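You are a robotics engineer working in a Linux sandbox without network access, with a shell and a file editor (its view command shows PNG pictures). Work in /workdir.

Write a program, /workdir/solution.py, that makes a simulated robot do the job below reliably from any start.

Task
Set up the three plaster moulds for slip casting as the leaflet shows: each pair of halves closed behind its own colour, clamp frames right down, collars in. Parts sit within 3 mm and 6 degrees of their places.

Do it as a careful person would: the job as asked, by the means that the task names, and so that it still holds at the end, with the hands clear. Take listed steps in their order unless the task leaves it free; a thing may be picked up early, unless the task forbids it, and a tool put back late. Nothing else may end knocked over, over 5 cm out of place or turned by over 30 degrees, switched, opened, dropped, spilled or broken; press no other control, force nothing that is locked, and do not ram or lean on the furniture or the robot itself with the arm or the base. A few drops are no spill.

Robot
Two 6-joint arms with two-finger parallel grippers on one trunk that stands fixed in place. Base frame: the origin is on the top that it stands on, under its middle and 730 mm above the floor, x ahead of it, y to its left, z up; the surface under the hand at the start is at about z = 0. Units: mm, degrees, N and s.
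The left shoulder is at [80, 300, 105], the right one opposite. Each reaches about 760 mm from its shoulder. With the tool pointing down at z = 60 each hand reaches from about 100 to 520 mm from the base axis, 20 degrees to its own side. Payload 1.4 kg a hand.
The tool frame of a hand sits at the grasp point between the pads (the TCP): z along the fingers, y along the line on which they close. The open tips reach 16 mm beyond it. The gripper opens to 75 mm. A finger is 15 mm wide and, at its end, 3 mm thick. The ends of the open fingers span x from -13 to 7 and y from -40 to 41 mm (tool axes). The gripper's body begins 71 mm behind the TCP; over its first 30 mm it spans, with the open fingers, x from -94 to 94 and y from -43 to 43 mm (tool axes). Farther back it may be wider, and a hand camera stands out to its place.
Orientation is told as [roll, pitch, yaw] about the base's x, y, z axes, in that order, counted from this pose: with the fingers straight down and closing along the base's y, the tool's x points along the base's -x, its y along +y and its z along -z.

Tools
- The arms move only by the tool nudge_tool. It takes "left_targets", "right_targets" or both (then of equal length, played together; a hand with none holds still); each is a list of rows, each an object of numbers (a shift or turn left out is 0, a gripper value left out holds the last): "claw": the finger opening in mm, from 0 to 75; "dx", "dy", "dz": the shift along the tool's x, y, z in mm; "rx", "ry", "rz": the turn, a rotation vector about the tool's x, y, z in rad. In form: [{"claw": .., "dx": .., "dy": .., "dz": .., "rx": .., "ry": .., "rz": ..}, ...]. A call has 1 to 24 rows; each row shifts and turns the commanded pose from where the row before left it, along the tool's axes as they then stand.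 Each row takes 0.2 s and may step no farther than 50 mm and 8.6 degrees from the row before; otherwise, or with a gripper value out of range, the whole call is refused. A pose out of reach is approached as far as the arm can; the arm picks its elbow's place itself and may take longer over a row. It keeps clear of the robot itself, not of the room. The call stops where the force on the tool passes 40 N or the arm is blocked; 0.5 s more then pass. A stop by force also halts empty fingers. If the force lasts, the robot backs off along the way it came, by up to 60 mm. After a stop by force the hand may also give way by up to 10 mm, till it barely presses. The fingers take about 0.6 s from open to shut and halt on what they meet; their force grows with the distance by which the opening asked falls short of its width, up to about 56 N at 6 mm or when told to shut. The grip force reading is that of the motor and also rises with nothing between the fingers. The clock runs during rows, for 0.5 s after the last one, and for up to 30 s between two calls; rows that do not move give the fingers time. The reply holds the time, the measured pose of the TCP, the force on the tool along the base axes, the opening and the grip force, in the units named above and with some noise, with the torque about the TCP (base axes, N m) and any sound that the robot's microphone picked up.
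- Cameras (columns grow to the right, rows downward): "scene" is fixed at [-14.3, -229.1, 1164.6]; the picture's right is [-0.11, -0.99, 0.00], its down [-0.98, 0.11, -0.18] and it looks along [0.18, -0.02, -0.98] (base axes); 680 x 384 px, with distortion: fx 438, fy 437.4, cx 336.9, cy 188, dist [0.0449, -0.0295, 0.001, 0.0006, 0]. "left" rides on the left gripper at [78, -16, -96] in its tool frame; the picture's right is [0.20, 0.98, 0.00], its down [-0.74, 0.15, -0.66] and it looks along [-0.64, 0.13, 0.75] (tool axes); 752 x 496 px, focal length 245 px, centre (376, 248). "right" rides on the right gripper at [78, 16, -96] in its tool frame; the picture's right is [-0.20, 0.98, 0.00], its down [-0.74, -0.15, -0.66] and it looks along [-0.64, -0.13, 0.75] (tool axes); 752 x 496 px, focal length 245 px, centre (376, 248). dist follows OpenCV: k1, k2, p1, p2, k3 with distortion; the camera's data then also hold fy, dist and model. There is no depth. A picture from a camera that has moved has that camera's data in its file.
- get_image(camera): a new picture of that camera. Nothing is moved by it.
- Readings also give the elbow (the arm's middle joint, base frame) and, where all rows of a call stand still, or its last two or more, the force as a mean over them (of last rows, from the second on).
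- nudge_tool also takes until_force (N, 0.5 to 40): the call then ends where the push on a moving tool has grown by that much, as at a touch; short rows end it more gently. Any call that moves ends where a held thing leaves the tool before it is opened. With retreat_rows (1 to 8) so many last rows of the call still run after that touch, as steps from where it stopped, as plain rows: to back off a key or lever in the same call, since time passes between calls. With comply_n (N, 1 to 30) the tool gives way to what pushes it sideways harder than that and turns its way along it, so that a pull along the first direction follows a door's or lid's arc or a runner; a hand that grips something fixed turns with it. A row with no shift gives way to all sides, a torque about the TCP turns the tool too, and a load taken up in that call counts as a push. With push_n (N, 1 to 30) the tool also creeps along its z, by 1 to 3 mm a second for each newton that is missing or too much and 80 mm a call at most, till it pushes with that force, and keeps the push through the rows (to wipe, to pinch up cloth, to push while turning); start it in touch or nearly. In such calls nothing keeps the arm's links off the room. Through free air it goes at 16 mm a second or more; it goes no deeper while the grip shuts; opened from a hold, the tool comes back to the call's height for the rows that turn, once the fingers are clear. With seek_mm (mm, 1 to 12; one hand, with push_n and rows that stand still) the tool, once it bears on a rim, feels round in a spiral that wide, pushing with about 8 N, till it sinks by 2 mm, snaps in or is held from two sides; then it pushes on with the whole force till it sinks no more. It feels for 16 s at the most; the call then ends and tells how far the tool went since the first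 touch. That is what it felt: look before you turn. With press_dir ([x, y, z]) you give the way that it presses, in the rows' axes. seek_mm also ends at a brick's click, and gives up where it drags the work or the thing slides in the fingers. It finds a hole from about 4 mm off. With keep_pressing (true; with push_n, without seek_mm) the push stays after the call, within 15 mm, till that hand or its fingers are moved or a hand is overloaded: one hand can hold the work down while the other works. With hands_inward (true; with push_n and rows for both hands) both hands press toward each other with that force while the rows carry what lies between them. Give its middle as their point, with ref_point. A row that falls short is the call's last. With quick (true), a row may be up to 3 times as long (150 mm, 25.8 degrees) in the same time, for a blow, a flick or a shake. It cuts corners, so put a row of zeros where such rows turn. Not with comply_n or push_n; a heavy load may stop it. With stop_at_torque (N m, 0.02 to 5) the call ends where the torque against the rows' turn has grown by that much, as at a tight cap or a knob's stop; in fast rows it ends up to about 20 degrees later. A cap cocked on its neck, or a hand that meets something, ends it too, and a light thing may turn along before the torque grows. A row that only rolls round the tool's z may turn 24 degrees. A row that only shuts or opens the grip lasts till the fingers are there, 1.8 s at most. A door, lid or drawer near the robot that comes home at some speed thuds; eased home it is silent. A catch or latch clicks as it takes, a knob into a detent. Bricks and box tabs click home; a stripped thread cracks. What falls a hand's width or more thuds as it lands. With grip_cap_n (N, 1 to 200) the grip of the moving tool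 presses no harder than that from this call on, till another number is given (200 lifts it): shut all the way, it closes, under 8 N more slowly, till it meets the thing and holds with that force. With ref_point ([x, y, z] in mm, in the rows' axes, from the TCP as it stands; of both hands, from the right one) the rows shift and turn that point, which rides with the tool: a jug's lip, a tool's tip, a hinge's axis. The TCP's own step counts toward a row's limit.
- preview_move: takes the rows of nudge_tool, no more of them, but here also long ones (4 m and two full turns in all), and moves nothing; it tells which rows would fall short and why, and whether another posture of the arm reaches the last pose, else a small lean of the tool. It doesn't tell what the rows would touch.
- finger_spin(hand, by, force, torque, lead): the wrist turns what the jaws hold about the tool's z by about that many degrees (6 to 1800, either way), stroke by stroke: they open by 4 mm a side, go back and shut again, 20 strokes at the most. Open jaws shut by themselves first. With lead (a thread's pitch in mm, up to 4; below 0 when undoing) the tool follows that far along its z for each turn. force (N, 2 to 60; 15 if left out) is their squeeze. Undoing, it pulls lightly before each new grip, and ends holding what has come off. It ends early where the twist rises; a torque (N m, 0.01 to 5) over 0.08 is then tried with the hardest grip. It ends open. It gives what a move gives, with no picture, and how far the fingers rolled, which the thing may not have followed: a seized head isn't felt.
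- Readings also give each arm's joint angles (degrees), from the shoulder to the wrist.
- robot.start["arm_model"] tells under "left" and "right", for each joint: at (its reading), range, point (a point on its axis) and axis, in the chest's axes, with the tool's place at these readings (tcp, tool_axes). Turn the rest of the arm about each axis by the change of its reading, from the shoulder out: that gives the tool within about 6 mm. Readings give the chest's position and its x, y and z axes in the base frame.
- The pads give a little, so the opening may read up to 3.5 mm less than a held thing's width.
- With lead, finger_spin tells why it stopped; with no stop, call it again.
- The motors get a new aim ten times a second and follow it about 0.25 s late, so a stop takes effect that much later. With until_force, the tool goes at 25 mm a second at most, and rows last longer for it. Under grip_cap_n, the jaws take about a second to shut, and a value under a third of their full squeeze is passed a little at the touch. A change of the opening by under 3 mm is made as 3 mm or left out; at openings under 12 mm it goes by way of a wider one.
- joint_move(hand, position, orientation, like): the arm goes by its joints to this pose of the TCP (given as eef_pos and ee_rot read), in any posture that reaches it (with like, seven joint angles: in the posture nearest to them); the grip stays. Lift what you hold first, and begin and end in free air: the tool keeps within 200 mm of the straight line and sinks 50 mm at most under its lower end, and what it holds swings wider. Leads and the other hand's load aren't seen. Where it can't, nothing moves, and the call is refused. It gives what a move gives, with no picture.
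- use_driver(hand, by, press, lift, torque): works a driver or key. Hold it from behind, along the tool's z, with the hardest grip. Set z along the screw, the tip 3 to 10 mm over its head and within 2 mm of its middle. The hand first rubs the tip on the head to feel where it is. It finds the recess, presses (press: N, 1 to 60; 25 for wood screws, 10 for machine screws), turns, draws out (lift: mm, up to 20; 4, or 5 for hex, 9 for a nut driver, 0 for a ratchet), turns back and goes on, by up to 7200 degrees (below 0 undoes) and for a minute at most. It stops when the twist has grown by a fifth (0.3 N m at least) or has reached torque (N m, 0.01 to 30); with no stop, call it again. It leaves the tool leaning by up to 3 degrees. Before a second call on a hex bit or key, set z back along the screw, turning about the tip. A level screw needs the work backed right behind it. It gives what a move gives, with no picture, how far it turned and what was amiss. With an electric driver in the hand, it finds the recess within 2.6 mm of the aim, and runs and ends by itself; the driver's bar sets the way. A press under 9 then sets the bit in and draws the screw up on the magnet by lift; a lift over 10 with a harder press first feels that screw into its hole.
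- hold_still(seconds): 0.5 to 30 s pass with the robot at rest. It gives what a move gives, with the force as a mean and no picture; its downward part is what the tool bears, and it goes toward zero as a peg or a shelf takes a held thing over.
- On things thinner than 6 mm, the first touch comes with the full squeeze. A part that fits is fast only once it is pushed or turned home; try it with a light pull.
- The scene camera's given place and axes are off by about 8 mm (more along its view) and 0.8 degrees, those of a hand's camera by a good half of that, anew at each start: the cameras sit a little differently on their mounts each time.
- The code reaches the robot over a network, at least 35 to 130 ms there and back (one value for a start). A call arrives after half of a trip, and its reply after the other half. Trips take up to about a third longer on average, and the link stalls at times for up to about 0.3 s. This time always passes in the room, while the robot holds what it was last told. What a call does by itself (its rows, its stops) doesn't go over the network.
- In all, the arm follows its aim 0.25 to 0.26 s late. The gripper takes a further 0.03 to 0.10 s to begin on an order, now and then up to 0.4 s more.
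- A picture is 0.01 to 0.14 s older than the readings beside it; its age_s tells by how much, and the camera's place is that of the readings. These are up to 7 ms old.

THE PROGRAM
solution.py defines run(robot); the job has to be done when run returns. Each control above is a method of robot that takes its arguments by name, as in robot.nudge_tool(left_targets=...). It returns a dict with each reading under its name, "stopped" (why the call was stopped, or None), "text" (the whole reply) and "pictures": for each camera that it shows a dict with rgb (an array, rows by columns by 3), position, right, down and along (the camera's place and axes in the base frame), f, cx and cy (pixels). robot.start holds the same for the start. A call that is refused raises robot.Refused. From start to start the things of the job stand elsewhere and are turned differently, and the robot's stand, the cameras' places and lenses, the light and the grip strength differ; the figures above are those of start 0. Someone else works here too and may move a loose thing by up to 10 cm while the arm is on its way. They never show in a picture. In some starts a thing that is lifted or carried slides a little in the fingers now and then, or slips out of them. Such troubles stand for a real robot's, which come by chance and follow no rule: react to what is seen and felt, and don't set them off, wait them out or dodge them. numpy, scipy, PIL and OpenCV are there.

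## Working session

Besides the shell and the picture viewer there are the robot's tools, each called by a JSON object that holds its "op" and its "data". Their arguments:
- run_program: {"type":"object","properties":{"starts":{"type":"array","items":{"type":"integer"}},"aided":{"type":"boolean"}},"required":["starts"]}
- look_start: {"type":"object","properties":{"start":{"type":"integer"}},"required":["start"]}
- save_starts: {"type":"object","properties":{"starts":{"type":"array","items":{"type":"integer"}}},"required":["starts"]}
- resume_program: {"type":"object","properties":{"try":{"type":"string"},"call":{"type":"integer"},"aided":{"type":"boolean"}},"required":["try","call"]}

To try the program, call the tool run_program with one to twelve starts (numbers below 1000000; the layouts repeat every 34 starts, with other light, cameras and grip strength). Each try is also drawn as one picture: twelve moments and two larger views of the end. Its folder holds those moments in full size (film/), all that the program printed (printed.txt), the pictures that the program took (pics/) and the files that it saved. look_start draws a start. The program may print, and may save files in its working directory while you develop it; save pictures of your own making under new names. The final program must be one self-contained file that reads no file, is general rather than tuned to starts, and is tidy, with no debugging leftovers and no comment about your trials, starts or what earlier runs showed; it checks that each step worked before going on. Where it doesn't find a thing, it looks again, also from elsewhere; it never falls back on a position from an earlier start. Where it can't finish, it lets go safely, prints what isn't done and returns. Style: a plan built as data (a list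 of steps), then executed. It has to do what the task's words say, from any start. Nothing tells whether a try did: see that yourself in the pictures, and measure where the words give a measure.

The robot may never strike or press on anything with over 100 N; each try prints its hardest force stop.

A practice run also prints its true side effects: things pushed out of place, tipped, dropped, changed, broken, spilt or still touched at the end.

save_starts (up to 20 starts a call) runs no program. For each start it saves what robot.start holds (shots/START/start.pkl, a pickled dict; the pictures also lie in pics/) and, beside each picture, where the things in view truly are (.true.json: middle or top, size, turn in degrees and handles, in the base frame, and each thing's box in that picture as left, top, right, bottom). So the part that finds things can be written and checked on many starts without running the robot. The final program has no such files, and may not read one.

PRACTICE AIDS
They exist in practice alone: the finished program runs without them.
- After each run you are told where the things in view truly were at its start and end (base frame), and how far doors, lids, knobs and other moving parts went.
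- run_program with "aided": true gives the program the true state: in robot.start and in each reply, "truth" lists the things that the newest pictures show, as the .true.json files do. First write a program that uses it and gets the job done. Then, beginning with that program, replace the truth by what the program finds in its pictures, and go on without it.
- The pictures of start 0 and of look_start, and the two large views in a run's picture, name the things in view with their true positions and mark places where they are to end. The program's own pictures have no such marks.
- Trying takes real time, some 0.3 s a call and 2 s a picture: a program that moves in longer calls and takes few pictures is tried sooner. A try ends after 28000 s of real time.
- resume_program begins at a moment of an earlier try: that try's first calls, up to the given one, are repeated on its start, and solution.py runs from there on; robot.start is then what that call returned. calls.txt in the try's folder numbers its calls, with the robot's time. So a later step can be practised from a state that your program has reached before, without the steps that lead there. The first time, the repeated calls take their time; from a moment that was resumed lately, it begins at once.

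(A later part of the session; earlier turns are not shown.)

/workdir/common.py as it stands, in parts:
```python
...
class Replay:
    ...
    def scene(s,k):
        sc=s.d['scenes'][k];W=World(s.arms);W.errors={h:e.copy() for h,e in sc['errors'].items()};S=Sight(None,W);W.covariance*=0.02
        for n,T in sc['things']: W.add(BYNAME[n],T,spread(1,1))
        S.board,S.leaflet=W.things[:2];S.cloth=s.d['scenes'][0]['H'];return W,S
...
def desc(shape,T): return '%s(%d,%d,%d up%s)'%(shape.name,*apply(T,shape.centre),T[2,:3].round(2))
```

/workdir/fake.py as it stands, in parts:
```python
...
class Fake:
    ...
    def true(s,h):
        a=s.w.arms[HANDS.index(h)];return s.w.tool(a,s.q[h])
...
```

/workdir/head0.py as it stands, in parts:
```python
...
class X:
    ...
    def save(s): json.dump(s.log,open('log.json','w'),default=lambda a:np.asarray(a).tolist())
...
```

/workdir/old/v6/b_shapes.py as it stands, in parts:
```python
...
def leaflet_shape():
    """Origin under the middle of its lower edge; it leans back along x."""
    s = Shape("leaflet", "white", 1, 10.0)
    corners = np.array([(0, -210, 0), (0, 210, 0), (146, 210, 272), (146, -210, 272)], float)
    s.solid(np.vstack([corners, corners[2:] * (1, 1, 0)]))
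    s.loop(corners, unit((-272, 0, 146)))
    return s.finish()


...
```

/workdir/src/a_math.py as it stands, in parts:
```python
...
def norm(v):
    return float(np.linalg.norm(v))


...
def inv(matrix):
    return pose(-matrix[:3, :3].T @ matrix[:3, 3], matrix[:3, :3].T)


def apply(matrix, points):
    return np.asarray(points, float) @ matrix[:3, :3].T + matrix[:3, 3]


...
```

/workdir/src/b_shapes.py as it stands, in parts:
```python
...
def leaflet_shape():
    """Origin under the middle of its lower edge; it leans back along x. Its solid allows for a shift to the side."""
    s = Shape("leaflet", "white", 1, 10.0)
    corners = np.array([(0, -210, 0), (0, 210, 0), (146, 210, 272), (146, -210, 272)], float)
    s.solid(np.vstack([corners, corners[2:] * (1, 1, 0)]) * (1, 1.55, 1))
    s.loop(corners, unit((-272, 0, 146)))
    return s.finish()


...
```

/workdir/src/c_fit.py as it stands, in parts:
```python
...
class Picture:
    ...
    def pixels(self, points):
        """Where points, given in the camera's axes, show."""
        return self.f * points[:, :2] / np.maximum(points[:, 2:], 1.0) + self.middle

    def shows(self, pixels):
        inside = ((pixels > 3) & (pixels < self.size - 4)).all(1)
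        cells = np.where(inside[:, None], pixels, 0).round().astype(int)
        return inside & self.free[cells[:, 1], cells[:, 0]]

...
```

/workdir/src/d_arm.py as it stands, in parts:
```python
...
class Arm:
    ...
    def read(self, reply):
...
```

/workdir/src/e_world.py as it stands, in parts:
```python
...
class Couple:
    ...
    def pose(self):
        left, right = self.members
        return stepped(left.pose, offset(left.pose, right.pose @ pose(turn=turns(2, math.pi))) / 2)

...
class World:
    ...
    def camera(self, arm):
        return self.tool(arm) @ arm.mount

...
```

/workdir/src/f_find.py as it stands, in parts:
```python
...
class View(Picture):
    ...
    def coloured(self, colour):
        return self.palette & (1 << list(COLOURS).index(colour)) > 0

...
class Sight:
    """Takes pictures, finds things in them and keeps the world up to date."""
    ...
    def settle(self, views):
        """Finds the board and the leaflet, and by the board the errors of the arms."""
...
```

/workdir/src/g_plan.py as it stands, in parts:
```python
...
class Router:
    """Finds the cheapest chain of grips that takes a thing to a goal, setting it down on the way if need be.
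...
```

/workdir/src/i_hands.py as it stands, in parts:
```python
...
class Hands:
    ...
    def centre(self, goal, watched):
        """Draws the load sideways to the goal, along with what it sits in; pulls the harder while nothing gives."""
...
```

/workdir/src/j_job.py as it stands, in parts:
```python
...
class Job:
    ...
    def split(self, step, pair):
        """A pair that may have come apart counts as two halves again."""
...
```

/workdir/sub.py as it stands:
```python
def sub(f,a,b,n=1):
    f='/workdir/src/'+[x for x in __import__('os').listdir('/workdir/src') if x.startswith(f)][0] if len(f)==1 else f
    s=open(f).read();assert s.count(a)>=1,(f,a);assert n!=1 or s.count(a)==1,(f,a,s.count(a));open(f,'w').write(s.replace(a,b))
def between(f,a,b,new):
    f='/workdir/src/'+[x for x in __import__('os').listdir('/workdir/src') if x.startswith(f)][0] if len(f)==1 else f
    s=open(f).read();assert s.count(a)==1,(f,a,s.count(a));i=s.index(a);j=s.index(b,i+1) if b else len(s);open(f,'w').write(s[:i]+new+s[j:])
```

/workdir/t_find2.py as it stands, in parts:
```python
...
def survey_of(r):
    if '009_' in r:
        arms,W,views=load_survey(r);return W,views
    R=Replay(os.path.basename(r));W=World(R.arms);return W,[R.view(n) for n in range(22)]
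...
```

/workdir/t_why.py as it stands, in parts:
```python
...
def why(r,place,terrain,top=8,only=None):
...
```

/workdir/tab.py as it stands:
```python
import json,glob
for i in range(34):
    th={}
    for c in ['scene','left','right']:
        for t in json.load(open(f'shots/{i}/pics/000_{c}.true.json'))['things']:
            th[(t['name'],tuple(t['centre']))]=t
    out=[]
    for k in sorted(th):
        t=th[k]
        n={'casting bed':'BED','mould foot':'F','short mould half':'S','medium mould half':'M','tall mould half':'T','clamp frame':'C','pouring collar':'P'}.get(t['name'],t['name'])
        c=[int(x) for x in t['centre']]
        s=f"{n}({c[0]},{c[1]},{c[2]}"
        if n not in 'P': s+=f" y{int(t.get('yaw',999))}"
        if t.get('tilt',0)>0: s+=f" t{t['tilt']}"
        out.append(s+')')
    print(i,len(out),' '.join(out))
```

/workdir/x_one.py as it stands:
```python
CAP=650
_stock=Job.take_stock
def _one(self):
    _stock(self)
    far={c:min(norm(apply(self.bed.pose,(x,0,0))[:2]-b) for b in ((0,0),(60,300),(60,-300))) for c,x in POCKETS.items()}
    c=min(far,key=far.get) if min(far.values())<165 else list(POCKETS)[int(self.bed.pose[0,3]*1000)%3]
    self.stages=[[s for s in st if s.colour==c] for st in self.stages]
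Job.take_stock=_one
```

```bash
cd /workdir && export OMP_NUM_THREADS=1 OPENBLAS_NUM_THREADS=1 && (timeout 560 python t_plan.py 1 2 > o1.txt 2>&1 &) ; cat fake.py | head -60; ls log.txt /tmp/log.txt 2>/dev/null; ls -d runs/*start10 runs/*start44 runs/*start78 runs/*start112 runs/*146 2>/dev/null; grep -n "LEAFLET" src/*.py
```

```text
# crude offline robot for code-path tests: fake.py start [slip_prob] [move_prob]
import sys
exec(open('/workdir/common.py').read())
COL={'white':(225,222,212),'orange':(225,120,35),'dark':(54,49,45),'wood':(205,175,115),'brown':(140,108,88),'red':(200,45,45),'green':(45,160,70),'blue':(50,90,200)}
class Refused(Exception): pass
class Fake:
    Refused=Refused
    def __init__(s,st,slip=0,move=0):
        r=f'/workdir/runs/009_start{st}';s.start=survey_run(r)[0].start;s.rng=np.random.default_rng(1);s.slip,s.move=slip,move
        sc=pickle.load(open(f'/workdir/scenes/{st}.pkl','rb'))
        names={x.name:x for x in [*WANTED,BOARD_SHAPE,LEAFLET_SHAPE]}
        s.things=[[names[n],T.copy()] for n,T in sc['things']]
        s.L={h:Linkage(s.start['arm_model'][h],np.array(s.start['chest position'])) for h in HANDS}
        s.q={h:s.L[h].joints(s.start[f'{h}_joint angles']) for h in HANDS};s.cmd={h:s.L[h].tool(s.q[h]) for h in HANDS}
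        s.mount={h:Arm(s,h).mount for h in HANDS};s.open={h:75. for h in HANDS};s.held={};s.clock=0
        s.nom={h:inv(s.cmd[h])@Picture(s.start['pictures'][h]).camera for h in HANDS}
        s.w=World([Arm(s,h) for h in HANDS])
    def true(s,h):
        a=s.w.arms[HANDS.index(h)];return s.w.tool(a,s.q[h])
    def reply(s):
        r=dict(stopped=None,text='',clock=s.clock)
        for h in HANDS:
            T=s.L[h].tool(s.q[h]);a=np.zeros(7);a[JOINTS]=(s.q[h]*s.L[h].signs+ZERO)/DEG
            r.update({f'{h}_grip_width':s.open[h],f'{h}_contact_force':[0,0,0],f'{h}_finger_force':0,f'{h}_eef_pos':T[:3,3],f'{h}_joint angles':a,f'{h}_ee_rot':Rotation.from_matrix(T[:3,:3]@TOOL_DOWN).as_euler('xyz',degrees=True)})
        return r
    def nudge_tool(s,**k):
        for h in HANDS:
            rows=k.get(f'{h}_targets',[]);assert len(rows)<=24
            for row in rows:
                v=np.array([row.get(n,0) for n in('dx','dy','dz','rx','ry','rz')]);assert norm(v[:3])<=50 and norm(v[3:])<=8.6*DEG,v
                s.cmd[h]=s.cmd[h]@pose(v[:3],rot(v[3:]));q=s.L[h].solve(s.cmd[h]);assert s.L[h].room(q)>0,q/DEG
                b=np.array([.27,.97,.85,.58,.63,.52])*DEG*s.w.arms[HANDS.index(h)].burden(q);q0=s.q[h];s.q[h]=np.clip(s.q[h],q-b,q+b)
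                T=s.true(h)
                if h in s.held:
                    t,G=s.held[h];bed=next(o[1] for o in s.things if o[0] is BED_SHAPE)
                    for st in sum(_all_steps(),[]):
                        if st.shape is t[0] and norm(((bed@st.place)-T@G)[:2,3])<5:
                            while ((T@G)-bed@st.place)[2,3]<0: s.q[h][1]-=.02*DEG;T=s.true(h)
                    t[1]=T@G
                    if s.rng.random()<s.slip: s.drop(h,True);s.open[h]=0;print('FAKE slip');return dict(s.reply(),stopped='left')
                if 'claw' in row:
                    if row['claw']<5:
                        s.open[h]=0.;t=min(s.things,key=lambda t:norm(apply(t[1],t[0].centre)-T[:3,3]) if t[0].radius<100 else 1e9)
                        tw=[o for o in s.things if o[0] is t[0] and 'half' in t[0].name and norm(o[1][:3,3]-t[1][:3,3])<8]
                        if len(tw)==2 and abs(T[:3,1]@t[1][:3,0])>.9:
                            bed=next(o[1] for o in s.things if o[0] is BED_SHAPE);tw.sort(key=lambda o:-o[1][:3,0]@bed[:3,0]);t=tw[0];t[1][:3,3]=(t[1][:3,3]+tw[1][1][:3,3])/2
                            t[0]=PAIR_SHAPES[t[0].name.split()[0]];s.things=[o for o in s.things if o is not tw[1]]
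                        if norm(apply(t[1],t[0].centre)-T[:3,3])<45:
                            G=inv(T)@t[1]
                            if t[0] is not COLLAR_SHAPE: ax=max([X,-X,Y,-Y],key=lambda a:G[1,:3]@a);c=apply(G,t[0].centre);G=pose(c)@pose(turn=aligning(G[:3,:3]@ax,Y))@pose(-c)@G
                            G[1,3]-=apply(G,t[0].centre)[1];s.held[h]=t,G;s.open[h]=49.3 if 'pair' in t[0].name else np.ptp(apply(G,t[0].outline)[:,1])-2;t[1]=T@G
                    else:
                        s.open[h]=row['claw']
                        if h in s.held: s.drop(h)
        s.clock+=.5+.2*max(len(k.get(f'{h}_targets',[])) for h in HANDS)
        if s.rng.random()<s.move:
            t=s.things[s.rng.integers(len(s.things))]
            if t[0].radius<100 and t[1][2,3]<15 and not any(t is x[0] for x in s.held.values()):
                for _ in range(30):
                    T=stepped(t[1],np.r_[s.rng.uniform(-70,70,2),0,0,0,s.rng.uniform(-1,1)])
runs/009_start112
runs/016_start112
runs/017_start112
src/b_shapes.py:232:BOARD_SHAPE, LEAFLET_SHAPE = board_shape(), leaflet_shape()
src/f_find.py:301:        guess = Guess(LEAFLET_SHAPE, self.board.pose @ pose(175 * X), spread((12, 10, 3), (0.3, 3, 1)))
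src/f_find.py:302:        for view in clearest(views, apply(guess.pose, LEAFLET_SHAPE.centre), 60)[:8]:
src/f_find.py:304:        self.leaflet = world.add(LEAFLET_SHAPE, guess.pose, spread(1, 0.1))
```

```bash
cd /workdir && export OMP_NUM_THREADS=1 OPENBLAS_NUM_THREADS=1 && tail -25 /tmp/f112/log.txt | cut -c1-200; cat > /tmp/w10.py <<'E'
import sys
exec(open('t_why.py').read().split("if __name__")[0])
R=Replay('017_start112');k=next((i for i,s in enumerate(R.d['scenes']) if len(s['things'])==18),0);W,S=R.scene(k);print(k)
for t in W.things: print(desc(t.shape,t.pose))
t=min(W.things[2:],key=lambda t:norm(t.centre[:2]-(564,340)))
print(S.leaflet.pose.round(2));r=Router(S,t,lambda *a:0,True);why(r,t.pose,r.terrain,12)
E
python /tmp/w10.py | cut -c1-200; python tab.py 2>/dev/null | grep -A3 "^10" | head
```

```text
  drive r 10 t20.7 F [0 0 0] w75.0 behind [-0.3 -0.8  0.9 -0.6  0.6 -0.5] h [-1 -1  1 -1  1 -1] 
  drive l 17 t24.6 F [0 0 0] w75.0 behind [-0.3  0.8 -0.9 -0.6 -0.6 -0.5] h [-1  1 -1 -1 -1 -1] 
  drive r 17 t24.6 F [0 0 0] w75.0 behind [-0.3  0.8 -0.9 -0.6  0.6  0.5] h [-1  1 -1 -1  1  1] 
  drive l 9 t26.9 F [0 0 0] w75.0 behind [-0.3 -0.5  0.8  0.6 -0.6 -0.5] h [-1 -1  1  1 -1 -1] 
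  drive r 9 t26.9 F [0 0 0] w75.0 behind [-0.3 -0.5  0.8  0.6  0.6  0.5] h [-1 -1  1  1  1  1] 
  drive l 9 t29.2 F [0 0 0] w75.0 behind [-0.3 -0.5  0.8  0.6 -0.6 -0.5] h [-1 -1  1  1 -1 -1] 
  drive r 9 t29.2 F [0 0 0] w75.0 behind [ 0.3 -0.5  0.8  0.6  0.6  0.5] h [ 1 -1  1  1  1  1] 
  drive l 22 t34.1 F [0 0 0] w75.0 behind [ 0.3  0.7 -0.9 -0.6 -0.6 -0.5] h [ 1  1 -1 -1 -1 -1] 
  drive r 22 t34.1 F [0 0 0] w75.0 behind [ 0.3 -0.5  0.8  0.6  0.6  0.5] h [ 1 -1  1  1  1  1] 
  drive l 13 t37.2 F [0 0 0] w75.0 behind [ 0.3  0.8 -0.8 -0.6 -0.6  0.5] h [ 1  1 -1 -1 -1  1] 
  drive r 13 t37.2 F [0 0 0] w75.0 behind [-0.3  0.8 -0.9 -0.6  0.6  0.5] h [-1  1 -1 -1  1  1] 
== SCENE missing ['bed', 'foot', 'frame', 'red half', 'blue half']
== CRASH Traceback (most recent call last):
  File "<string>", line 27, in run
  File "/workdir/src/j_job.py", line 331, in run
    Job(robot, leaflet_steps()).run()
    ~~~~~~~~~~~~~~~~~~~~~~~~~~~~~~~^^
  File "/workdir/src/j_job.py", line 301, in run
    self.take_stock()
    ~~~~~~~~~~~~~~~^^
  File "<string>", line 5, in _one
  File "<string>", line 5, in <genexpr>
AttributeError: 'NoneType' object has no attribute 'pose'

== END cpu 58.39
0
board(349,-1,4 up[ 0. -0.  1.])
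leaflet(607,25,131 up[-0.05 -0.    1.  ])
blue half(224,-224,44 up[-0.  0.  1.])
green half(365,-239,38 up[ 0. -0.  1.])
red half(162,-378,30 up[ 0.1  -0.15  0.98])
red half(158,149,28 up[ 0.1  -0.13  0.99])
green half(304,300,38 up[0. 0. 1.])
bed(259,-51,16 up[ 0. -0.  1.])
collar(450,273,21 up[-0.  0.  1.])
foot(310,234,20 up[0. 0. 1.])
collar(436,382,22 up[-0.  0.  1.])
frame(249,-331,16 up[ 0. -0.  1.])
frame(450,-336,16 up[-0. -0.  1.])
foot(343,-444,11 up[-0. -0.  1.])
collar(441,155,21 up[-0.  0.  1.])
blue half(564,340,14 up[1. 0. 0.])
foot(253,387,20 up[-0. -0.  1.])
frame(449,-240,16 up[-0. -0.  1.])
[[  1.     0.01   0.05 527.18]
 [ -0.01   1.    -0.    26.84]
 [ -0.05  -0.     1.    -0.77]
 [  0.     0.     0.     1.  ]]
    7 reachable
    inf 91.0 left g123 w56 lean 150 reach 2.6 ([-6.0, -38.0, 16.0], [589.0, 309.0, 19.0]) arm True head 310
    inf 92.4 left g120 w56 lean 140 reach 1.8 ([-6.0, -38.0, 16.0], [589.0, 309.0, 18.0]) arm True head 330
    inf 93.9 left g117 w56 lean 130 reach 1.2 ([-6.0, -38.0, 16.0], [589.0, 309.0, 16.0]) arm True head 335
    inf 94.5 left g111 w56 lean 110 reach 0.4 ([-8.0, -38.0, 14.0], [589.0, 309.0, 16.0]) arm True head 358
    inf 95.3 left g114 w56 lean 120 reach 0.7 ([-6.0, -38.0, 16.0], [589.0, 309.0, 15.0]) arm True head 345
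    inf 122.3 left g121 w50 lean 140 reach 2.8 ([-6.0, -35.0, 16.0], [608.0, 320.0, 17.0]) arm True head 351
    inf 125.2 left g115 w50 lean 120 reach 1.7 ([-6.0, -35.0, 16.0], [608.0, 320.0, 15.0]) arm True head 365
10 16 BED(265,-51,18 y-161) C(255,-330,17 y-90) C(455,-335,17 y-90) C(455,-240,17 y-90) M(309,302,38 y-89) M(372,-240,38 y133) F(257,388,21 y-130) F(315,235,21 y89) F(349,-443,12 y-66) P(440,384,22) P(446,157,22) P(455,275,22) S(165,151,28 y-130 t10) S(170,-376,29 y-126 t11) T(230,-222,44 y-97) T(568,343,15 y-157 t90)
11 16 BED(286,-53,18 y87) C(253,-326,17 y-90) C(453,-330,17 y-90) C(453,-235,17 y-90) M(322,-435,15 y95 t90) M(350,298,38 y-90) F(163,75,17 y170 t9) F(169,-252,17 y157 t10) F(177,356,19 y101 t14) P(442,370,22) P(450,280,22) P(451,205,22) S(82,126,23 y23) S(366,-299,32 y15) T(219,-453,15 y78 t90) T(350,356,44 y-90)
12 16 BED(234,-61,18 y144) C(255,-330,17 y-90) C(455,-335,17 y-90) C(455,-240,17 y-90) M(347,-453,29 y-161) M(355,293,38 y-90) F(131,138,12 y12) F(179,356,18 y-95 t13) F(214,-420,17 y-85 t11) P(455,200,22) P(455,275,22) P(472,391,22) S(301,185,32 y103) S(373,-299,32 y70) T(223,-249,44 y75) T(378,391,44 y46)
13 16 BED(236,124,18 y151) C(255,-180,17 y-90) C(455,-185,17 y-90) C(455,-90,17 y-90) M(239,-276,34 y3 t11) M(355,443,38 y-90) F(175,359,18 y-127 t10) F(223,-43,21 y-10) F(234,541,21 y-142) P(455,425,22) P(455,500,22) P(470,271,22) S(272,393,32 y16) S(368,-279,23 y78) T(330,538,44 y-170) T(373,-161,44 y-131)
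```

```bash
cd /workdir && cat src/f_find.py
```

```text
# ---------------------------------------------------------------- finding things

CELL = 4.0
CORNER, EXTENT = np.array([-80.0, -840.0]), np.array([200, 420])
GRID = CORNER + CELL * np.moveaxis(np.indices(EXTENT), 0, -1)


def robot_solids(linkage, q):
    """Solids around an arm's links."""
    points = linkage.chain(q)[0]
    knots = np.vstack([np.linspace(a, b, 4, endpoint=False) for a, b in zip(points, points[1:])] + [points[-1]])
    ball = drum([(22, -38), (42, -14), (42, 14), (22, 38)], 8)
    return [np.vstack([a + ball, b + ball]) for a, b in zip(knots, knots[1:])]


def base_solids(linkage):
    return [linkage.base + drum([(46, 0), (46, 130)]), linkage.base + box((-38, 38), (-102, 102), (0, 5))]


MAST = [drum([(22, z)]) - X * (z - 100) / 4.5 for z in range(100, 500, 50)]
TRUNK = [drum([(52, 0), (52, 40), (36, 115)])] + [np.vstack(pair) for pair in zip(MAST, MAST[1:])]


# Tests on a pixel's tints and on its brightness.
COLOURS = {
    "white": lambda a, b, light: (abs(a - b / 2 - 0.14) < 0.09) & (abs(b - light / 880) < 0.15) & (light > 55),
    "dark": lambda a, b, light: (abs(a - b / 2 - 0.13) < 0.08) & (abs(b - 0.29) < 0.12) & (light < 150),
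    "orange": lambda a, b, light: (a < light / 1200 - 0.22) & (b < -0.22) & (a > b - 0.2),
    "red": lambda a, b, light: (a < -0.15) & (a < b - 0.17) & (b > -0.3),
    "green": lambda a, b, light: (a > 0.22) & (a - b / 1.5 > 0.2 + light / 1500) & (b < 0.3),
    "blue": lambda a, b, light: (a > 0.2) & (b > 0.42),
    "brown": lambda a, b, light: (abs(a - b / 2) < 0.05) & (abs(b) < 0.15),
    "wood": lambda a, b, light: (abs(a - b / 2 - 0.18) < 0.13) & (b < light / 900 - 0.13) & (b > -0.35)}


class View(Picture):
    """A hand camera's picture, with the state that the robot was in."""

    def __init__(self, arm, data, others=()):
        super().__init__(data)
        self.hand, self.linkage, self.mount, self.q, self.lash = arm.hand, arm.linkage, arm.mount, arm.q, arm.lash
        self.gains, self.free = arm.gains, ~self.painted(gripper_solids(arm.opening), inv(self.mount), 3)
        for other in others:
            self.free &= ~self.painted(robot_solids(other.linkage, other.q), inv(self.camera), 4)
            self.free &= ~self.painted(gripper_solids(other.opening), inv(self.camera) @ other.linkage.tool(other.q), 12)
        self.unexplained = self.free.copy()

    def palette(self):
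        """For each pixel, one bit for each of the COLOURS."""
        tints = self.tints(self.gains)
        return np.packbits([test(*tints) for test in COLOURS.values()], 0, "little")[0]

    def coloured(self, colour):
        return self.palette & (1 << list(COLOURS).index(colour)) > 0

    def draped(self):
        """Where the red cloth shows; no red mark is that broad."""
        red = cv2.morphologyEx(self.coloured("red").astype(np.uint8), cv2.MORPH_CLOSE, disc(3))
        return cv2.dilate(cv2.erode(red, disc(9)), disc(14)) > 0

    def from_above(self, image, height):
        """The image as it lies on a level plane, over the grid."""
        back = inv(self.camera)
        plane = np.column_stack([back[:3, 1] * CELL, back[:3, 0] * CELL, apply(back, [*CORNER, height])])
        lens = np.array([[self.f, 0, self.middle[0]], [0, self.f, self.middle[1]], [0, 0, 1]])
        warped = cv2.warpPerspective(image.astype(np.uint8), lens @ plane, tuple(EXTENT[::-1].tolist()),
                                     flags=cv2.INTER_NEAREST | cv2.WARP_INVERSE_MAP)
        return warped * (GRID @ back[2, :2] + back[2, 2] * height + back[2, 3] > 20)

    def likeness(self, shape, fit, hiders=()):
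        """How well edges and colours speak for a fit; about 1 for a plain view of the right thing."""
        open_ = self.free & ~self.draped if shape.colour == "white" else self.free.copy()
        for other, seen in hiders:
            if norm(apply(seen, other.centre)) < norm(apply(fit.seen, shape.centre)):
                open_ &= ~self.painted(other.corners, seen)
        body, score = self.painted(shape.corners, fit.seen) & open_, 0.0
        for colour, corners, face in shape.patches:
            if (fit.seen[:3, :3] @ face) @ unit(apply(fit.seen, corners[0])) < -0.15:
                mark = self.painted([corners], fit.seen) & open_
                score += 16 * ((mark & self.coloured(colour)).sum() - 0.35 * mark.sum())
                body &= ~self.painted([corners], fit.seen, 1)
        score += (body & self.coloured(shape.colour)).sum() - 0.3 * body.sum()
        if shape.colour == "white":
            score -= 10 * sum((body & self.coloured(colour)).sum() for colour in POCKETS)
        size = 42 if shape.colour == "white" else shape.radius
        area = (apply(fit.seen, shape.centre)[2] / self.f) ** 2 / (3 * size ** 2)
        return score * area + (fit.support - 0.5) * fit.length * shape.spacing / (4 * size)


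def votes(views, image, height):
    """Over the grid: the share of the views, the near ones first, in which the image is set; and their weight."""
    total = weight = 0
    for view in views:
        nearness = 1 / (1 + (((GRID - view.camera[:2, 3]) ** 2).sum(2) / 280 ** 2) ** 2)
        total = total + nearness * view.from_above(image(view) & view.unexplained, height)
        weight = weight + nearness * view.from_above(view.unexplained, height)
    return (total / (weight + 0.15)).astype(np.float32), weight


def find_board(views):
    """A first guess of the board's pose."""
    share = votes(views, lambda v: v.coloured("brown"), BOARD)[0] - votes(views, lambda v: v.coloured("wood"), BOARD)[0]
    size = np.ptp(BOARD_SHAPE.outline[:, :2], axis=0) / CELL
    sums = cv2.blur(share, tuple(size[::-1].astype(int).tolist()), borderType=cv2.BORDER_CONSTANT)
    return pose([*GRID.reshape(-1, 2)[sums.argmax()], 0])


def fit_board(view, seen, doubt):
    """Lays the board over the brown in a picture, then onto its edges."""
    rows, columns = np.nonzero(view.free[::9, ::9] & (view.coloured("brown") | view.coloured("wood"))[::9, ::9])
    rays = view.rays(9.0 * np.column_stack([columns, rows]))
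    signs = np.where(view.coloured("brown")[9 * rows, 9 * columns], 0.8, -0.15)      # the bed may hide a part of it
    chance, stiffness, half = np.random.default_rng(0), np.linalg.inv(doubt), BOARD_SHAPE.outline.max(0)[:2]

    def worth(step):
        back = inv(stepped(seen, step))
        ways = rays @ back[:3, :3].T
        hits = back[:2, 3] + ways[:, :2] * (back[2, 3] - BOARD) / np.maximum(-ways[:, 2:], 1e-6)
        return signs @ np.clip(0.5 + (half - np.abs(hits)).min(1) / 8, 0, 1) - step @ stiffness @ step / 2

    middle, scatter = np.zeros(6), doubt
    for _ in range(7):
        best = np.array(sorted(chance.multivariate_normal(middle, scatter, 120), key=worth)[-15:])
        middle, scatter = best.mean(0), 0.8 * np.cov(best.T) + 0.2 * scatter
    return fit_shape(view, BOARD_SHAPE, stepped(seen, middle), (seen, stiffness / 2), reaches=(6, 4, 3, 2, 2))


def in_front(view, shape, place, things):
    """Those of the things that may hide a part of the shape, with their poses in the camera."""
    back = inv(view.camera)
    aim = apply(back @ place, shape.centre)
    hiders = []
    for thing in things:
        other = apply(back, thing.centre)
        gap = norm(other - aim * np.clip(other @ aim / (aim @ aim), 0, 1))
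        if thing.shape is not BOARD_SHAPE and not thing.absent and gap < shape.radius + thing.shape.radius:
            hiders.append((thing.shape, back @ thing.pose))
    return hiders


def resting(shape, up, yaw, anchor=None):
    """The pose of a shape that rests on the plane z = 0, one of its axes up and its anchor over the origin."""
    turn = rot(Z * yaw) @ aligning(up, Z)
    middle = turn @ (shape.centre if anchor is None else anchor)
    return pose([-middle[0], -middle[1], -(shape.outline @ turn[2]).min()], turn)


def on_board(board, points):
    """How far inside the board's outline the points lie."""
    return (BOARD_SHAPE.outline.max(0)[:2] - np.abs(apply(inv(board), points)[..., :2])).min(-1)


def inward(board, spot):
    """The direction in which the board lies from its edge nearest to a spot."""
    return unit([on_board(board, spot + way) - on_board(board, spot) for way in (X, Y, Z)])


def grounds(board, spot):
    """The planes that a thing may rest on at a spot: the board, the table, or the slope across the board's edge."""
    depth = on_board(board, spot)
    planes = [pose([*spot[:2], BOARD * (depth > -10)])]
    if -40 < depth < 10:
        planes.append(pose([*spot[:2], min(BOARD, BOARD + 0.2 * depth)], rot(np.cross(inward(board, spot), Z) * 0.2)))
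    return planes


def perches(things, spot, lift):
    """The planes, about so high, on which a fallen thing may lie on top of other things or lean against them."""
    near = [apply(t.pose, shape_points(t.shape)) for t in things if t.shape in PARTS and not t.absent]
    points = np.vstack([[(*spot[:2], 0)], *near])
    if points[np.linalg.norm(points[:, :2] - spot[:2], axis=1) < 45, 2].max() < max(14, lift):
        return []
    level = pose([*spot[:2], BOARD + max(6, lift)])
    return [level] + [level @ pose(turn=rot(turns(2, yaw * DEG) @ X * 0.4)) for yaw in range(0, 360, 60)]


def clearest(views, spot, radius):
    """The views in the order of how well they show a place."""
    def worth(view):
        there = apply(inv(view.camera), spot + drum([(radius, -10), (radius, 20)], 8))
        return (view.shows(view.pixels(there)) & (there[:, 2] > 20)).mean() ** 3 / max(180, norm(there.mean(0))) \
            * (norm(there.mean(0)) < 520)
    return sorted((view for view in views if worth(view) > 1 / 1400), key=worth, reverse=True)


@dataclass(eq=False)
class Guess:
    shape: Shape
    pose: np.ndarray
    doubt: np.ndarray
    ground: float = 0.0       # the height of what it is taken to lie on
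    scores: list = field(default_factory=list)

    def weigh(self, view, things):
        """Fits the guess to one more view."""
        seen, axes = inv(view.camera) @ self.pose, in_axes(view.camera)
        own, hiders = axes @ self.doubt @ axes.T, in_front(view, self.shape, self.pose, things)
        blur = spread(2 + norm(seen[:3, 3]) / 100, 1.5)
        fit = track(view, self.shape, seen, own + blur, hiders)
        self.scores.append(view.likeness(self.shape, fit, hiders))
        if fit.support > 0.5:
            gain = own @ np.linalg.inv(np.eye(6) + fit.info @ (own + blur))
            self.pose = stepped(self.pose, axes.T @ gain @ (fit.pull - fit.info @ offset(fit.seen, seen)))
            self.doubt = axes.T @ (own - gain @ fit.info @ own) @ axes

    @property
    def score(self):
        lowest = apply(self.pose, self.shape.outline)[:, 2].min()
        misfit = max(0, -4.5 - lowest, lowest - 4.5 - max(BOARD, 1.3 * self.ground))
        return sum(self.scores) / (len(self.scores) + 0.5) - misfit / 20

    def overlaps(self, things):
        inner = apply(self.pose, self.shape.centre + 0.6 * (self.shape.outline - self.shape.centre))
        return any((apply(inv(t.pose), inner) @ planes[:, :3].T + planes[:, 3]).max(1).min() < -3
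                   for t in things if not t.absent and t.shape is not BOARD_SHAPE for planes in t.shape.planes)


def identify(everything, spot, planes, ways, things):
    """The likeliest things at a spot. Each way (a shape, its axis that is up, its point at the spot) is tried."""
    views, tried = clearest(everything, spot, 35), []
    large = ways[0][0] is BED_SHAPE
    doubt = spread((7, 7, 5), 3 if large else 6)
    for view in views[:2]:
        back, near, starts = inv(view.camera), in_front(view, FOOT_SHAPE, pose(spot), things), []
        reach = 4 + 26 * view.f / max(100, apply(back, spot)[2])
        for (shape, up, anchor), ground in itertools.product(ways, planes[:1] if large else planes):
            span = 360 / len(shape.twins) if abs(up[2]) > 0.99 else 360
            tries = [view.slide(shape, back @ ground @ resting(shape, up, yaw * DEG, anchor), reach, near)
                     for yaw in np.arange(0, span, 4 if large else 12)]
            scores = np.array([score for score, _ in tries])
            peaks = np.flatnonzero((scores >= np.roll(scores, 1)) & (scores >= np.roll(scores, -1)))
            for rank, i in enumerate(peaks[np.argsort(-scores[peaks])][:3]):
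                head_start = 0.1 * (rank == 0 and abs(up[2]) > 0.99)
                starts.append((scores[i] + head_start, Guess(shape, view.camera @ tries[i][1], doubt, ground[2, 3])))
        for _, guess in sorted(starts, key=lambda start: -start[0])[:16]:
            guess.weigh(view, things)
            tried.append(guess)
    for count in (8, 3):
        tried = sorted((g for g in tried if not g.overlaps(things)), key=lambda g: -g.score)[:count]
        if tried:
            views = clearest(everything, apply(tried[0].pose, tried[0].shape.centre), 35)[:5]
        for guess in tried:
            guess.scores, guess.doubt = [], doubt / 2
            for view in views:
                guess.weigh(view, things)
    return sorted(tried, key=lambda g: -g.score)


# What gives a thing away: a colour at a height, the size of its blot, the least share of the views, and the shapes.
CLUES = [("green", 24, 7, 0.1, [BED_SHAPE]), ("blue", 24, 7, 0.1, [BED_SHAPE]),
         *((colour, HEIGHTS[colour] + 6, 7, 0.07, [shape]) for colour, shape in HALF_SHAPES.items()),
         ("white", 24, 12, 0.25, [FOOT_SHAPE, *HALF_SHAPES.values()]),
         ("orange", 17, 20, 0.08, [FRAME_SHAPE]), ("dark", 22, 11, 0.25, [COLLAR_SHAPE])]
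WANTED = {BED_SHAPE: 1, FOOT_SHAPE: 3, FRAME_SHAPE: 3, COLLAR_SHAPE: 3, **dict.fromkeys(HALF_SHAPES.values(), 2)}
PARTS = [*WANTED, *PAIR_SHAPES.values()]
SURE, POSSIBLE = 0.55, 0.4
LIFTS = (0, 22, 45, 75)           # how high over the board a fallen thing is looked for


def ways_to_lie(shapes, colour, fallen):
    """What a blot of colour may be: a mark on an upright thing, or the thing itself in any of its resting poses."""
    ways = []
    for shape in shapes:
        marks = [(shape, Z, corners.mean(0)) for name, corners, _ in shape.patches if name == colour]
        ways += marks[:1] or [(shape, up, None) for up in shape.ups + shape.tumbles * fallen]
    return ways


class Sight:
    """Takes pictures, finds things in them and keeps the world up to date."""

    def __init__(self, robot, world):
        self.robot, self.world = robot, world
        self.board = self.leaflet = None
        self.cloth = np.zeros(EXTENT, np.float32)
        self.fixtures = TRUNK + [solid for arm in world.arms for solid in base_solids(arm.linkage)]

    def snap(self, arm):
        reply = self.robot.get_image(camera=arm.hand)
        view = View(arm, reply["pictures"][arm.hand], [other for other in self.world.arms if other is not arm])
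        view.camera = self.world.camera(view)
        note_view(view, reply)  #DEV
        return view

    def settle(self, views):
        """Finds the board and the leaflet, and by the board the errors of the arms."""
        world = self.world
        self.board = world.add(BOARD_SHAPE, find_board(views), spread((25, 25, 0.1), (0.05, 0.05, 2)))
        for view in views:
            world.advance(view)
            seen, _, doubt = world.sight(view, self.board)
            fit = fit_board(view, seen, doubt)
            if fit.support > 0.5 and fit.length > 20:
                world.observe(view, self.board, fit)
        for view in views:
            self.follow(view)
        guess = Guess(LEAFLET_SHAPE, self.board.pose @ pose(175 * X), spread((12, 10, 3), (0.3, 3, 1)))
        for view in clearest(views, apply(guess.pose, LEAFLET_SHAPE.centre), 60)[:8]:
            guess.weigh(view, [])
        self.leaflet = world.add(LEAFLET_SHAPE, guess.pose, spread(1, 0.1))

    def follow(self, view, first=(), hiders=()):
        """Fits the known things to a view; gives the fits of those that should show in it."""
        world, fits = self.world, {}
        world.advance(view)
        view.camera = world.camera(view)
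        for thing in sorted(world.things, key=lambda t: (t not in first, t.shape.radius < 100,
                                                         norm(t.centre - view.camera[:3, 3]))):
            if thing.absent or thing is self.leaflet or norm(thing.centre - view.camera[:3, 3]) > 380 + thing.shape.radius:
                continue
            seen, _, doubt = world.sight(view, thing)
            near = [*in_front(view, thing.shape, thing.pose, set(world.things) - {thing}), *hiders]
            if view.edges(thing.shape, seen, near)[3].sum() < 25:
                continue
            fits[thing] = fit = track(view, thing.shape, seen, doubt, near)
            if len(thing.shape.parts) > 1 and fit.lopsided:
                thing.misses += 1
            elif fit.support > 0.6:
                world.observe(view, thing, fit)
                view.camera, thing.misses = world.camera(view), 0
            elif fit.support < 0.35 and fit.length * thing.shape.spacing > 4 * thing.shape.radius:
                thing.misses += 1
        log_view(view, fits, hiders)  #DEV
        return fits

    def sway(self, bed):
        """How a bed that juts out over the board's edge may rock on it, as a doubt of its pose."""
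        pockets = apply(bed.pose, [(x, 0, 0) for x in POCKETS.values()])
        depths = on_board(self.board.pose, pockets)
        way = inward(self.board.pose, pockets[depths.argmin()])
        pivot = pockets[depths.argmin()] - way * depths.min()
        step = lever(bed.pose[:3, 3] - pivot) @ np.r_[0, 0, 0, np.cross(way, Z)] * 1.5 * DEG
        return np.outer(step, step) * (depths.min() < 12 and depths.max() > -60)

    def seeds(self, views, colour, height, size, least):
        """Spots where the views agree on a colour that no known thing accounts for, the clearest first."""
        share = cv2.GaussianBlur(votes(views, lambda v: v.coloured(colour), height)[0], (0, 0), size / CELL)
        peaks = (share == cv2.dilate(share, np.ones((11, 11), np.uint8))) & (share > least)
        spots = np.column_stack([GRID[peaks], np.full(peaks.sum(), height)])[np.argsort(-share[peaks])]
        behind = apply(inv(self.leaflet.pose), spots)
        return spots[(spots[:, 0] > -45) & (spots[:, 0] < 640) & (on_board(self.board.pose, spots) > -260)
                     & ((behind[:, 0] < -5) | (np.abs(behind[:, 1]) > 330))]

    def account(self, views, things):
        """Masks what is known already; of the bed only its marks, since something may lie on it."""
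        solids = [apply(thing.pose, corners) for thing in things if thing is not self.board and not thing.absent
                  for corners in ([patch[1] for patch in thing.shape.patches] if thing.shape is BED_SHAPE
                                  else thing.shape.corners)]
        for view in views:
            view.unexplained = view.free & ~view.painted(self.fixtures + solids, inv(view.camera), 3)

    def unmoved(self, views):
        """Guesses that the lost things still are where they were."""
        for thing in (thing for thing in self.world.things if thing.lost):
            guess = Guess(thing.shape, thing.pose, spread(3, 2), apply(thing.pose, thing.shape.outline)[:, 2].min())
            for view in clearest(views, thing.centre, 35)[:5]:
                guess.weigh(view, self.world.things)
            if len(guess.scores) > 1 and not guess.overlaps(self.world.things):
                yield guess

    def discover(self, views, wanted, fallen, thorough):
        """Guesses for the things that are wanted (a count for each shape), the surest first."""
        found = [guess for guess in self.unmoved(views) if guess.score > 1.3 * SURE]
        for lift, (colour, height, size, least, shapes) in itertools.product([None, *LIFTS * thorough], CLUES):
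            shapes, tried = [shape for shape in shapes if wanted.get(shape)], []
            for _ in range(2 if lift is not None else 24 if len(shapes) > 1 else 9):
                if all(sum(g.shape is shape and g.score > SURE for g in found) >= wanted[shape] for shape in shapes):
                    break
                things = self.world.things + [Thing(g.shape, g.pose, None) for g in found if g.score > SURE or not fallen]
                self.account(views, things)
                spots = ((spot, grounds(self.board.pose, spot) if lift is None else perches(things, spot, lift))
                         for spot in self.seeds(views, colour, height + (lift or 0), size, least)
                         if all(norm(spot - other) > 20 for other in tried))
                spot, planes = next(((spot, planes) for spot, planes in spots if planes), (None, None))
                if spot is None:
                    break
                best = [guess for guess in identify(views, spot, planes, ways_to_lie(shapes, colour, fallen), things)[:1]
                        if guess.score > (SURE if colour in POCKETS else POSSIBLE)]
                found += best
                if fallen or not best:
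                    tried.append(spot)
        return sorted(found, key=lambda g: -g.score)

    def missing(self):
        counts = {shape: count - sum(t.shape.parts.count(shape) for t in self.world.things if not t.lost)
                  for shape, count in WANTED.items()}
        return {shape: count for shape, count in counts.items() if count}

    def seat(self, shape, place):
        """The pose and its doubt; a thing that lies level on the board or on the table is set down on it."""
        up = shape.up(place)
        level = pose(place[:3, 3], aligning(place[:3, :3] @ up, Z) @ place[:3, :3])
        corners = apply(level, shape.outline)
        lowest = corners[:, 2].min()
        depths = on_board(self.board.pose, corners[corners[:, 2] < lowest + 1])
        if angle(place[:3, :3] @ up, Z) * shape.radius < 4.5 + 2 * (shape is COLLAR_SHAPE) and (
                depths.mean() > 6 or depths.max() < -3):
            ground = BOARD * (depths.mean() > 0)
            if abs(lowest - ground) < 8:
                return shifted(level, (ground - lowest) * Z), spread((6, 6, 0.4), (0.3, 0.3, 3))
        return place, spread((6, 6, 5), 3)

    def take_stock(self, views, least=POSSIBLE, fallen=False, thorough=False):
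        """Looks for what is missing in the views, and enters what it finds in the world."""
        world, found = self.world, []
        for guess in self.discover(views, self.missing(), fallen, thorough):
            if guess.shape in self.missing() and guess.score > least and len(guess.scores) > fallen and not (
                    fallen and guess.overlaps(found)):
                lost = [thing for thing in world.things if thing.lost and thing.shape is guess.shape]
                found.append(min(lost, key=lambda t: norm(t.pose[:3, 3] - guess.pose[:3, 3])) if lost
                             else world.add(guess.shape, guess.pose, guess.doubt))
                world.put(found[-1], guess.pose, guess.doubt)
        for _ in range(2 if found else 0):
            for thing in found:
                world.put(thing, *self.seat(thing.shape, thing.pose))
            for view in views:
                self.follow(view)

    def clutter(self, views):
        """Over the grid, the height of the red cloth that lies about, carved from its outlines."""
        self.account(views, self.world.things)
        blots = {}
        for view in views:
            red = view.coloured("red") & view.unexplained
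            warm = cv2.morphologyEx((red | view.coloured("orange") & view.unexplained).astype(np.uint8),
                                    cv2.MORPH_CLOSE, np.ones((7, 7), np.uint8))
            count, labels = cv2.connectedComponents(warm)
            blots[view] = np.zeros_like(warm)
            for label in np.flatnonzero(np.bincount(labels[red], minlength=count) > 400):
                cv2.fillConvexPoly(blots[view], cv2.convexHull(np.argwhere((labels == label) & red)[:, ::-1]), 1)
        heights = np.zeros(EXTENT, np.float32)
        for height in range(10, 170, 10):
            share, weight = votes(views, lambda v: blots[v] > 0, height)
            heights[(share * (weight + 0.15) > 0.7 * weight) & (weight > 0.15) & (heights == height - 10)] = height
        heights = cv2.morphologyEx(heights, cv2.MORPH_OPEN, disc(3))
        count, labels = cv2.connectedComponents((heights > 0).astype(np.uint8))
        heap = (np.bincount(labels[heights > 70], minlength=count) > 60)[labels] & (heights > 0)
        return heap * np.minimum(heights, 30 + 2.5 * CELL * cv2.distanceTransform(heap.astype(np.uint8), cv2.DIST_L2, 5))
```

```bash
cd /workdir && cat t_find2.py; diff old/v6/f_find.py src/f_find.py; cut -c1-260 o1.txt
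```

```text
# t_find2.py part nparts [runs..]: replays the survey; errors against the truth
import sys
exec(open('t_board.py').read().split("if __name__")[0])
def survey_of(r):
    if '009_' in r:
        arms,W,views=load_survey(r);return W,views
    R=Replay(os.path.basename(r));W=World(R.arms);return W,[R.view(n) for n in range(22)]
if __name__=='__main__':
  runs=[glob.glob(f'runs/{x}*')[0] for x in sys.argv[3:]] or sorted(glob.glob('runs/018*')+glob.glob('runs/017*')+glob.glob('runs/009*'))
  for r in runs[int(sys.argv[1])::int(sys.argv[2])]:
    st=int(r.split('start')[1]);t0=time.time();W,views=survey_of(r);S=Sight(None,W)
    for v in views: v.camera=W.camera(v)
    S.settle(views);S.take_stock(views);H=S.clutter(views);th=truths(st);E=[];bad=''
    for t in W.things[2:]:
        c=t.shape.centre.copy();c[0]=-12.5 if 'half' in t.shape.name else c[0];p=apply(t.pose,c)
        e=p-min((x['centre'] for x in th if mk(x['name']) is t.shape),key=lambda x:norm(x-p),default=p+99)
        if norm(e)>35: bad+=' ?'+desc(t.shape,t.pose)
        else: E.append(np.r_[e,p[1]])
    E=np.array(E);sup={h:[] for h in HANDS}
    for v in views:
        f=S.follow(v)
        if S.board in f: sup[v.hand].append(f[S.board].support)
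    print(r[5:],'%.0fs'%(time.time()-t0),[s.name for s in S.missing()],bad,'err',np.abs(E[:,:3]).max(0).round(),'board',[(round(np.median(x),2),round(np.percentile(x,20),2)) for x in map(list,sup.values())],int(H.max()),flush=True)
58a59,64
>     @functools.cached_property
>     def draped(self):
>         """Where the red cloth shows; no red mark is that broad."""
>         red = cv2.morphologyEx(self.coloured("red").astype(np.uint8), cv2.MORPH_CLOSE, disc(3))
>         return cv2.dilate(cv2.erode(red, disc(9)), disc(14)) > 0
> 
70c76
<         open_ = self.free.copy()
---
>         open_ = self.free & ~self.draped if shape.colour == "white" else self.free.copy()
295c301
<         guess = Guess(LEAFLET_SHAPE, self.board.pose @ pose(175 * X), spread((12, 25, 3), (0.3, 3, 1)))
---
>         guess = Guess(LEAFLET_SHAPE, self.board.pose @ pose(175 * X), spread((12, 10, 3), (0.3, 3, 1)))
340c346
<                      & ((behind[:, 0] < -5) | (np.abs(behind[:, 1]) > 235))]
---
>                      & ((behind[:, 0] < -5) | (np.abs(behind[:, 1]) > 330))]
405c411,412
<             if guess.shape in self.missing() and guess.score > least and not (fallen and guess.overlaps(found)):
---
>             if guess.shape in self.missing() and guess.score > least and len(guess.scores) > fallen and not (
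>                     fallen and guess.overlaps(found)):
```

```bash
cd /workdir && python - <<'E'
from PIL import Image, ImageDraw
import glob
ims=[]
for s in (20,10,0,5,13,16,27,30,33):
    im=Image.open(f'shots/{s}/pics/000_scene.png').convert('RGB').crop((0,0,680,270));ImageDraw.Draw(im).text((5,5),str(s),fill=(255,0,0));ims.append(im.resize((510,202)))
W=Image.new('RGB',(1530,606))
for i,im in enumerate(ims): W.paste(im,(510*(i%3),202*(i//3)))
W.save('v/a.png')
E
python - <<'E'
import json
d=json.load(open('/workdir/shots/20/pics/000_scene.true.json'));print([ (t['name'],t.get('centre') or t.get('middle') or t.get('top')) for t in (d if isinstance(d,list) else d['things'])])
E
cut -c1-260 o1.txt
```

```text
[('casting bed', [245.0, 6.0, 18.0]), ('mould foot', [267.0, 206.0, 21.0]), ('short mould half', [72.0, 153.0, 23.0]), ('short mould half', [323.0, -269.0, 32.0]), ('clamp frame', [228.0, -348.0, 17.0]), ('pouring collar', [441.0, 177.0, 22.0]), ('mould foot', [143.0, -235.0, 17.0]), ('tall mould half', [405.0, -476.0, 15.0]), ('tall mould half', [316.0, 350.0, 44.0]), ('clamp frame', [431.0, -263.0, 17.0]), ('pouring collar', [443.0, 252.0, 22.0]), ('mould foot', [166.0, 316.0, 18.0]), ('medium mould half', [282.0, -449.0, 34.0]), ('medium mould half', [349.0, 260.0, 38.0]), ('clamp frame', [424.0, -337.0, 17.0]), ('pouring collar', [435.0, 375.0, 22.0])]
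```

View /workdir/v/a.png

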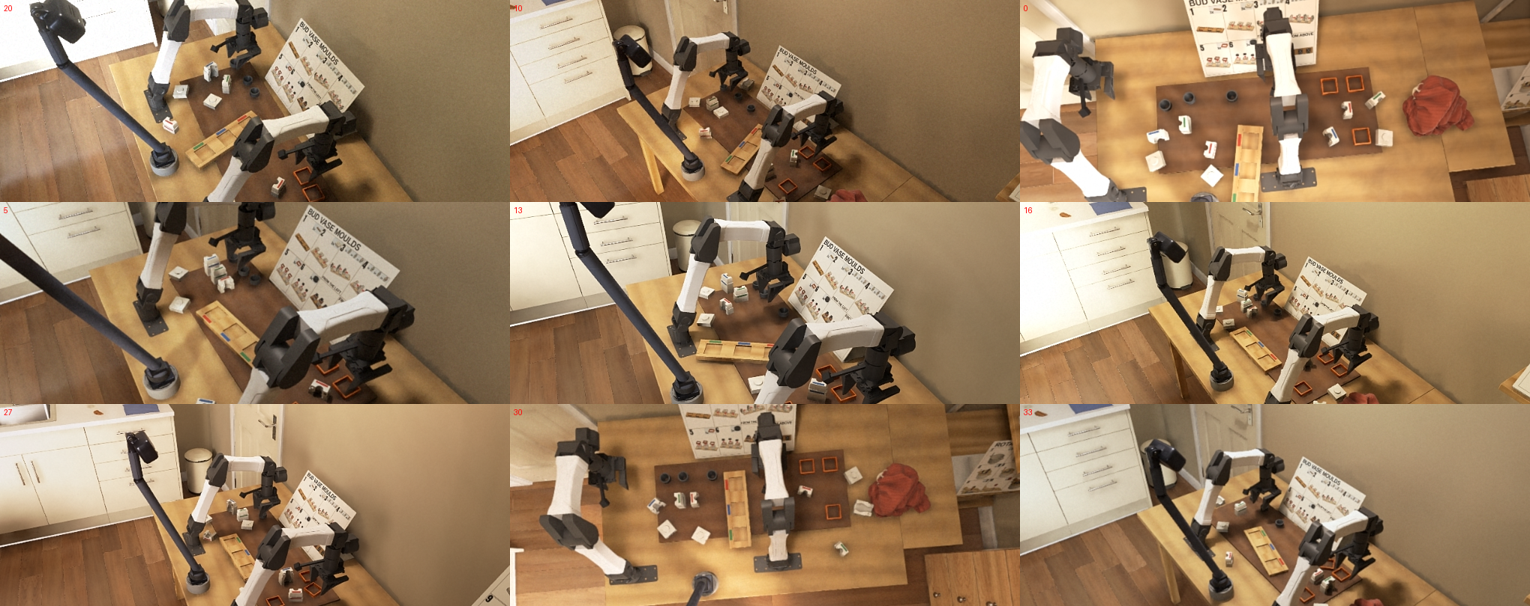

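```bash
cd /workdir && pkill -f t_plan.py; export OMP_NUM_THREADS=1 OPENBLAS_NUM_THREADS=1 && cat > /tmp/e3.py <<'E'
exec(open('/workdir/sub.py').read())
sub('b','''it leans back along x. Its solid allows for a shift to the side."""''','''it leans back along x."""''')
sub('b',''' * (1, 1.55, 1))''',''')''')
sub('f','''(np.abs(behind[:, 1]) > 330)''','''(np.abs(behind[:, 1]) > 235)''')
E
python /tmp/e3.py; cat > t_leaf2.py <<'E'
import sys
exec(open('t_find2.py').read().split("if __name__=='__main__':\n  runs")[0])
ims=[]
for x in sys.argv[1:]:
    r=glob.glob(f'runs/{x}*')[0];W,views=survey_of(r);S=Sight(None,W)
    for v in views: v.camera=W.camera(v)
    S.settle(views);L=S.board.pose@pose(175*X)
    ys,hs=np.arange(-480,481,4.),np.arange(0.08,0.7,.02)
    P=apply(L,np.stack(np.broadcast_arrays(146*hs[:,None],ys[None],272*hs[:,None]),-1));tot=w=0
    for v in views:
        C=apply(inv(v.camera),P);px=v.pixels(C.reshape(-1,3));ok=v.shows(px)&(C.reshape(-1,3)[:,2]>20);px=np.where(ok[:,None],px,0).astype(int)
        tot=tot+ok*v.coloured('white')[px[:,1],px[:,0]];w=w+ok
    share=(tot/(w+.5)).reshape(P.shape[:2]);prof=share.mean(0);c=np.convolve(prof,np.ones(105),'same')
    print(x,'board y %.0f'%S.board.pose[1,3],'edge fit',apply(inv(L),S.leaflet.pose[:3,3]).round(),'white',ys[c.argmax()],flush=True)
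    ims.append(np.vstack([share[::-1,::-1],np.ones((2,len(ys)))]))
cv2.imwrite('/tmp/leaf_%s.png'%sys.argv[1],cv2.resize(np.vstack(ims)*255,None,fx=3,fy=3,interpolation=cv2.INTER_NEAREST))
E
python t_leaf2.py 020_start156 017_start112 020_start136 020_start137 020_start140 020_start141 & python t_leaf2.py 020_start149 020_start150 020_start154 020_start158 020_start162 020_start163; wait; python -c "
import cv2,numpy as np
cv2.imwrite('v/a.png',np.hstack([cv2.imread('/tmp/leaf_020_start156.png'),cv2.imread('/tmp/leaf_020_start149.png')]))"
```

```text
020_start149 board y 147 edge fit [13.  7. -0.] white 8.0
020_start156 board y -22 edge fit [28. 38. -1.] white 76.0
020_start150 board y -199 edge fit [ 0. -0. -0.] white -20.0
017_start112 board y -0 edge fit [ 4. -2. -1.] white 16.0
020_start154 board y 202 edge fit [0. 0. 0.] white 4.0
020_start136 board y -248 edge fit [19. 11.  0.] white 16.0
020_start158 board y 106 edge fit [ 16. -11.   0.] white -16.0
020_start137 board y 50 edge fit [ 2. -1. -0.] white 0.0
020_start162 board y 88 edge fit [17.  1.  0.] white 8.0
020_start140 board y 100 edge fit [ 2.  1. -0.] white 0.0
020_start163 board y 99 edge fit [ 9. 20. -1.] white 20.0
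020_start141 board y 55 edge fit [ 3.  3. -1.] white 0.0[ WARN:0@40.980] global loadsave.cpp:1063 imwrite_ Unsupported depth image for selected encoder is fallbacked to CV_8U.
[ WARN:0@42.974] global loadsave.cpp:1063 imwrite_ Unsupported depth image for selected encoder is fallbacked to CV_8U.
```

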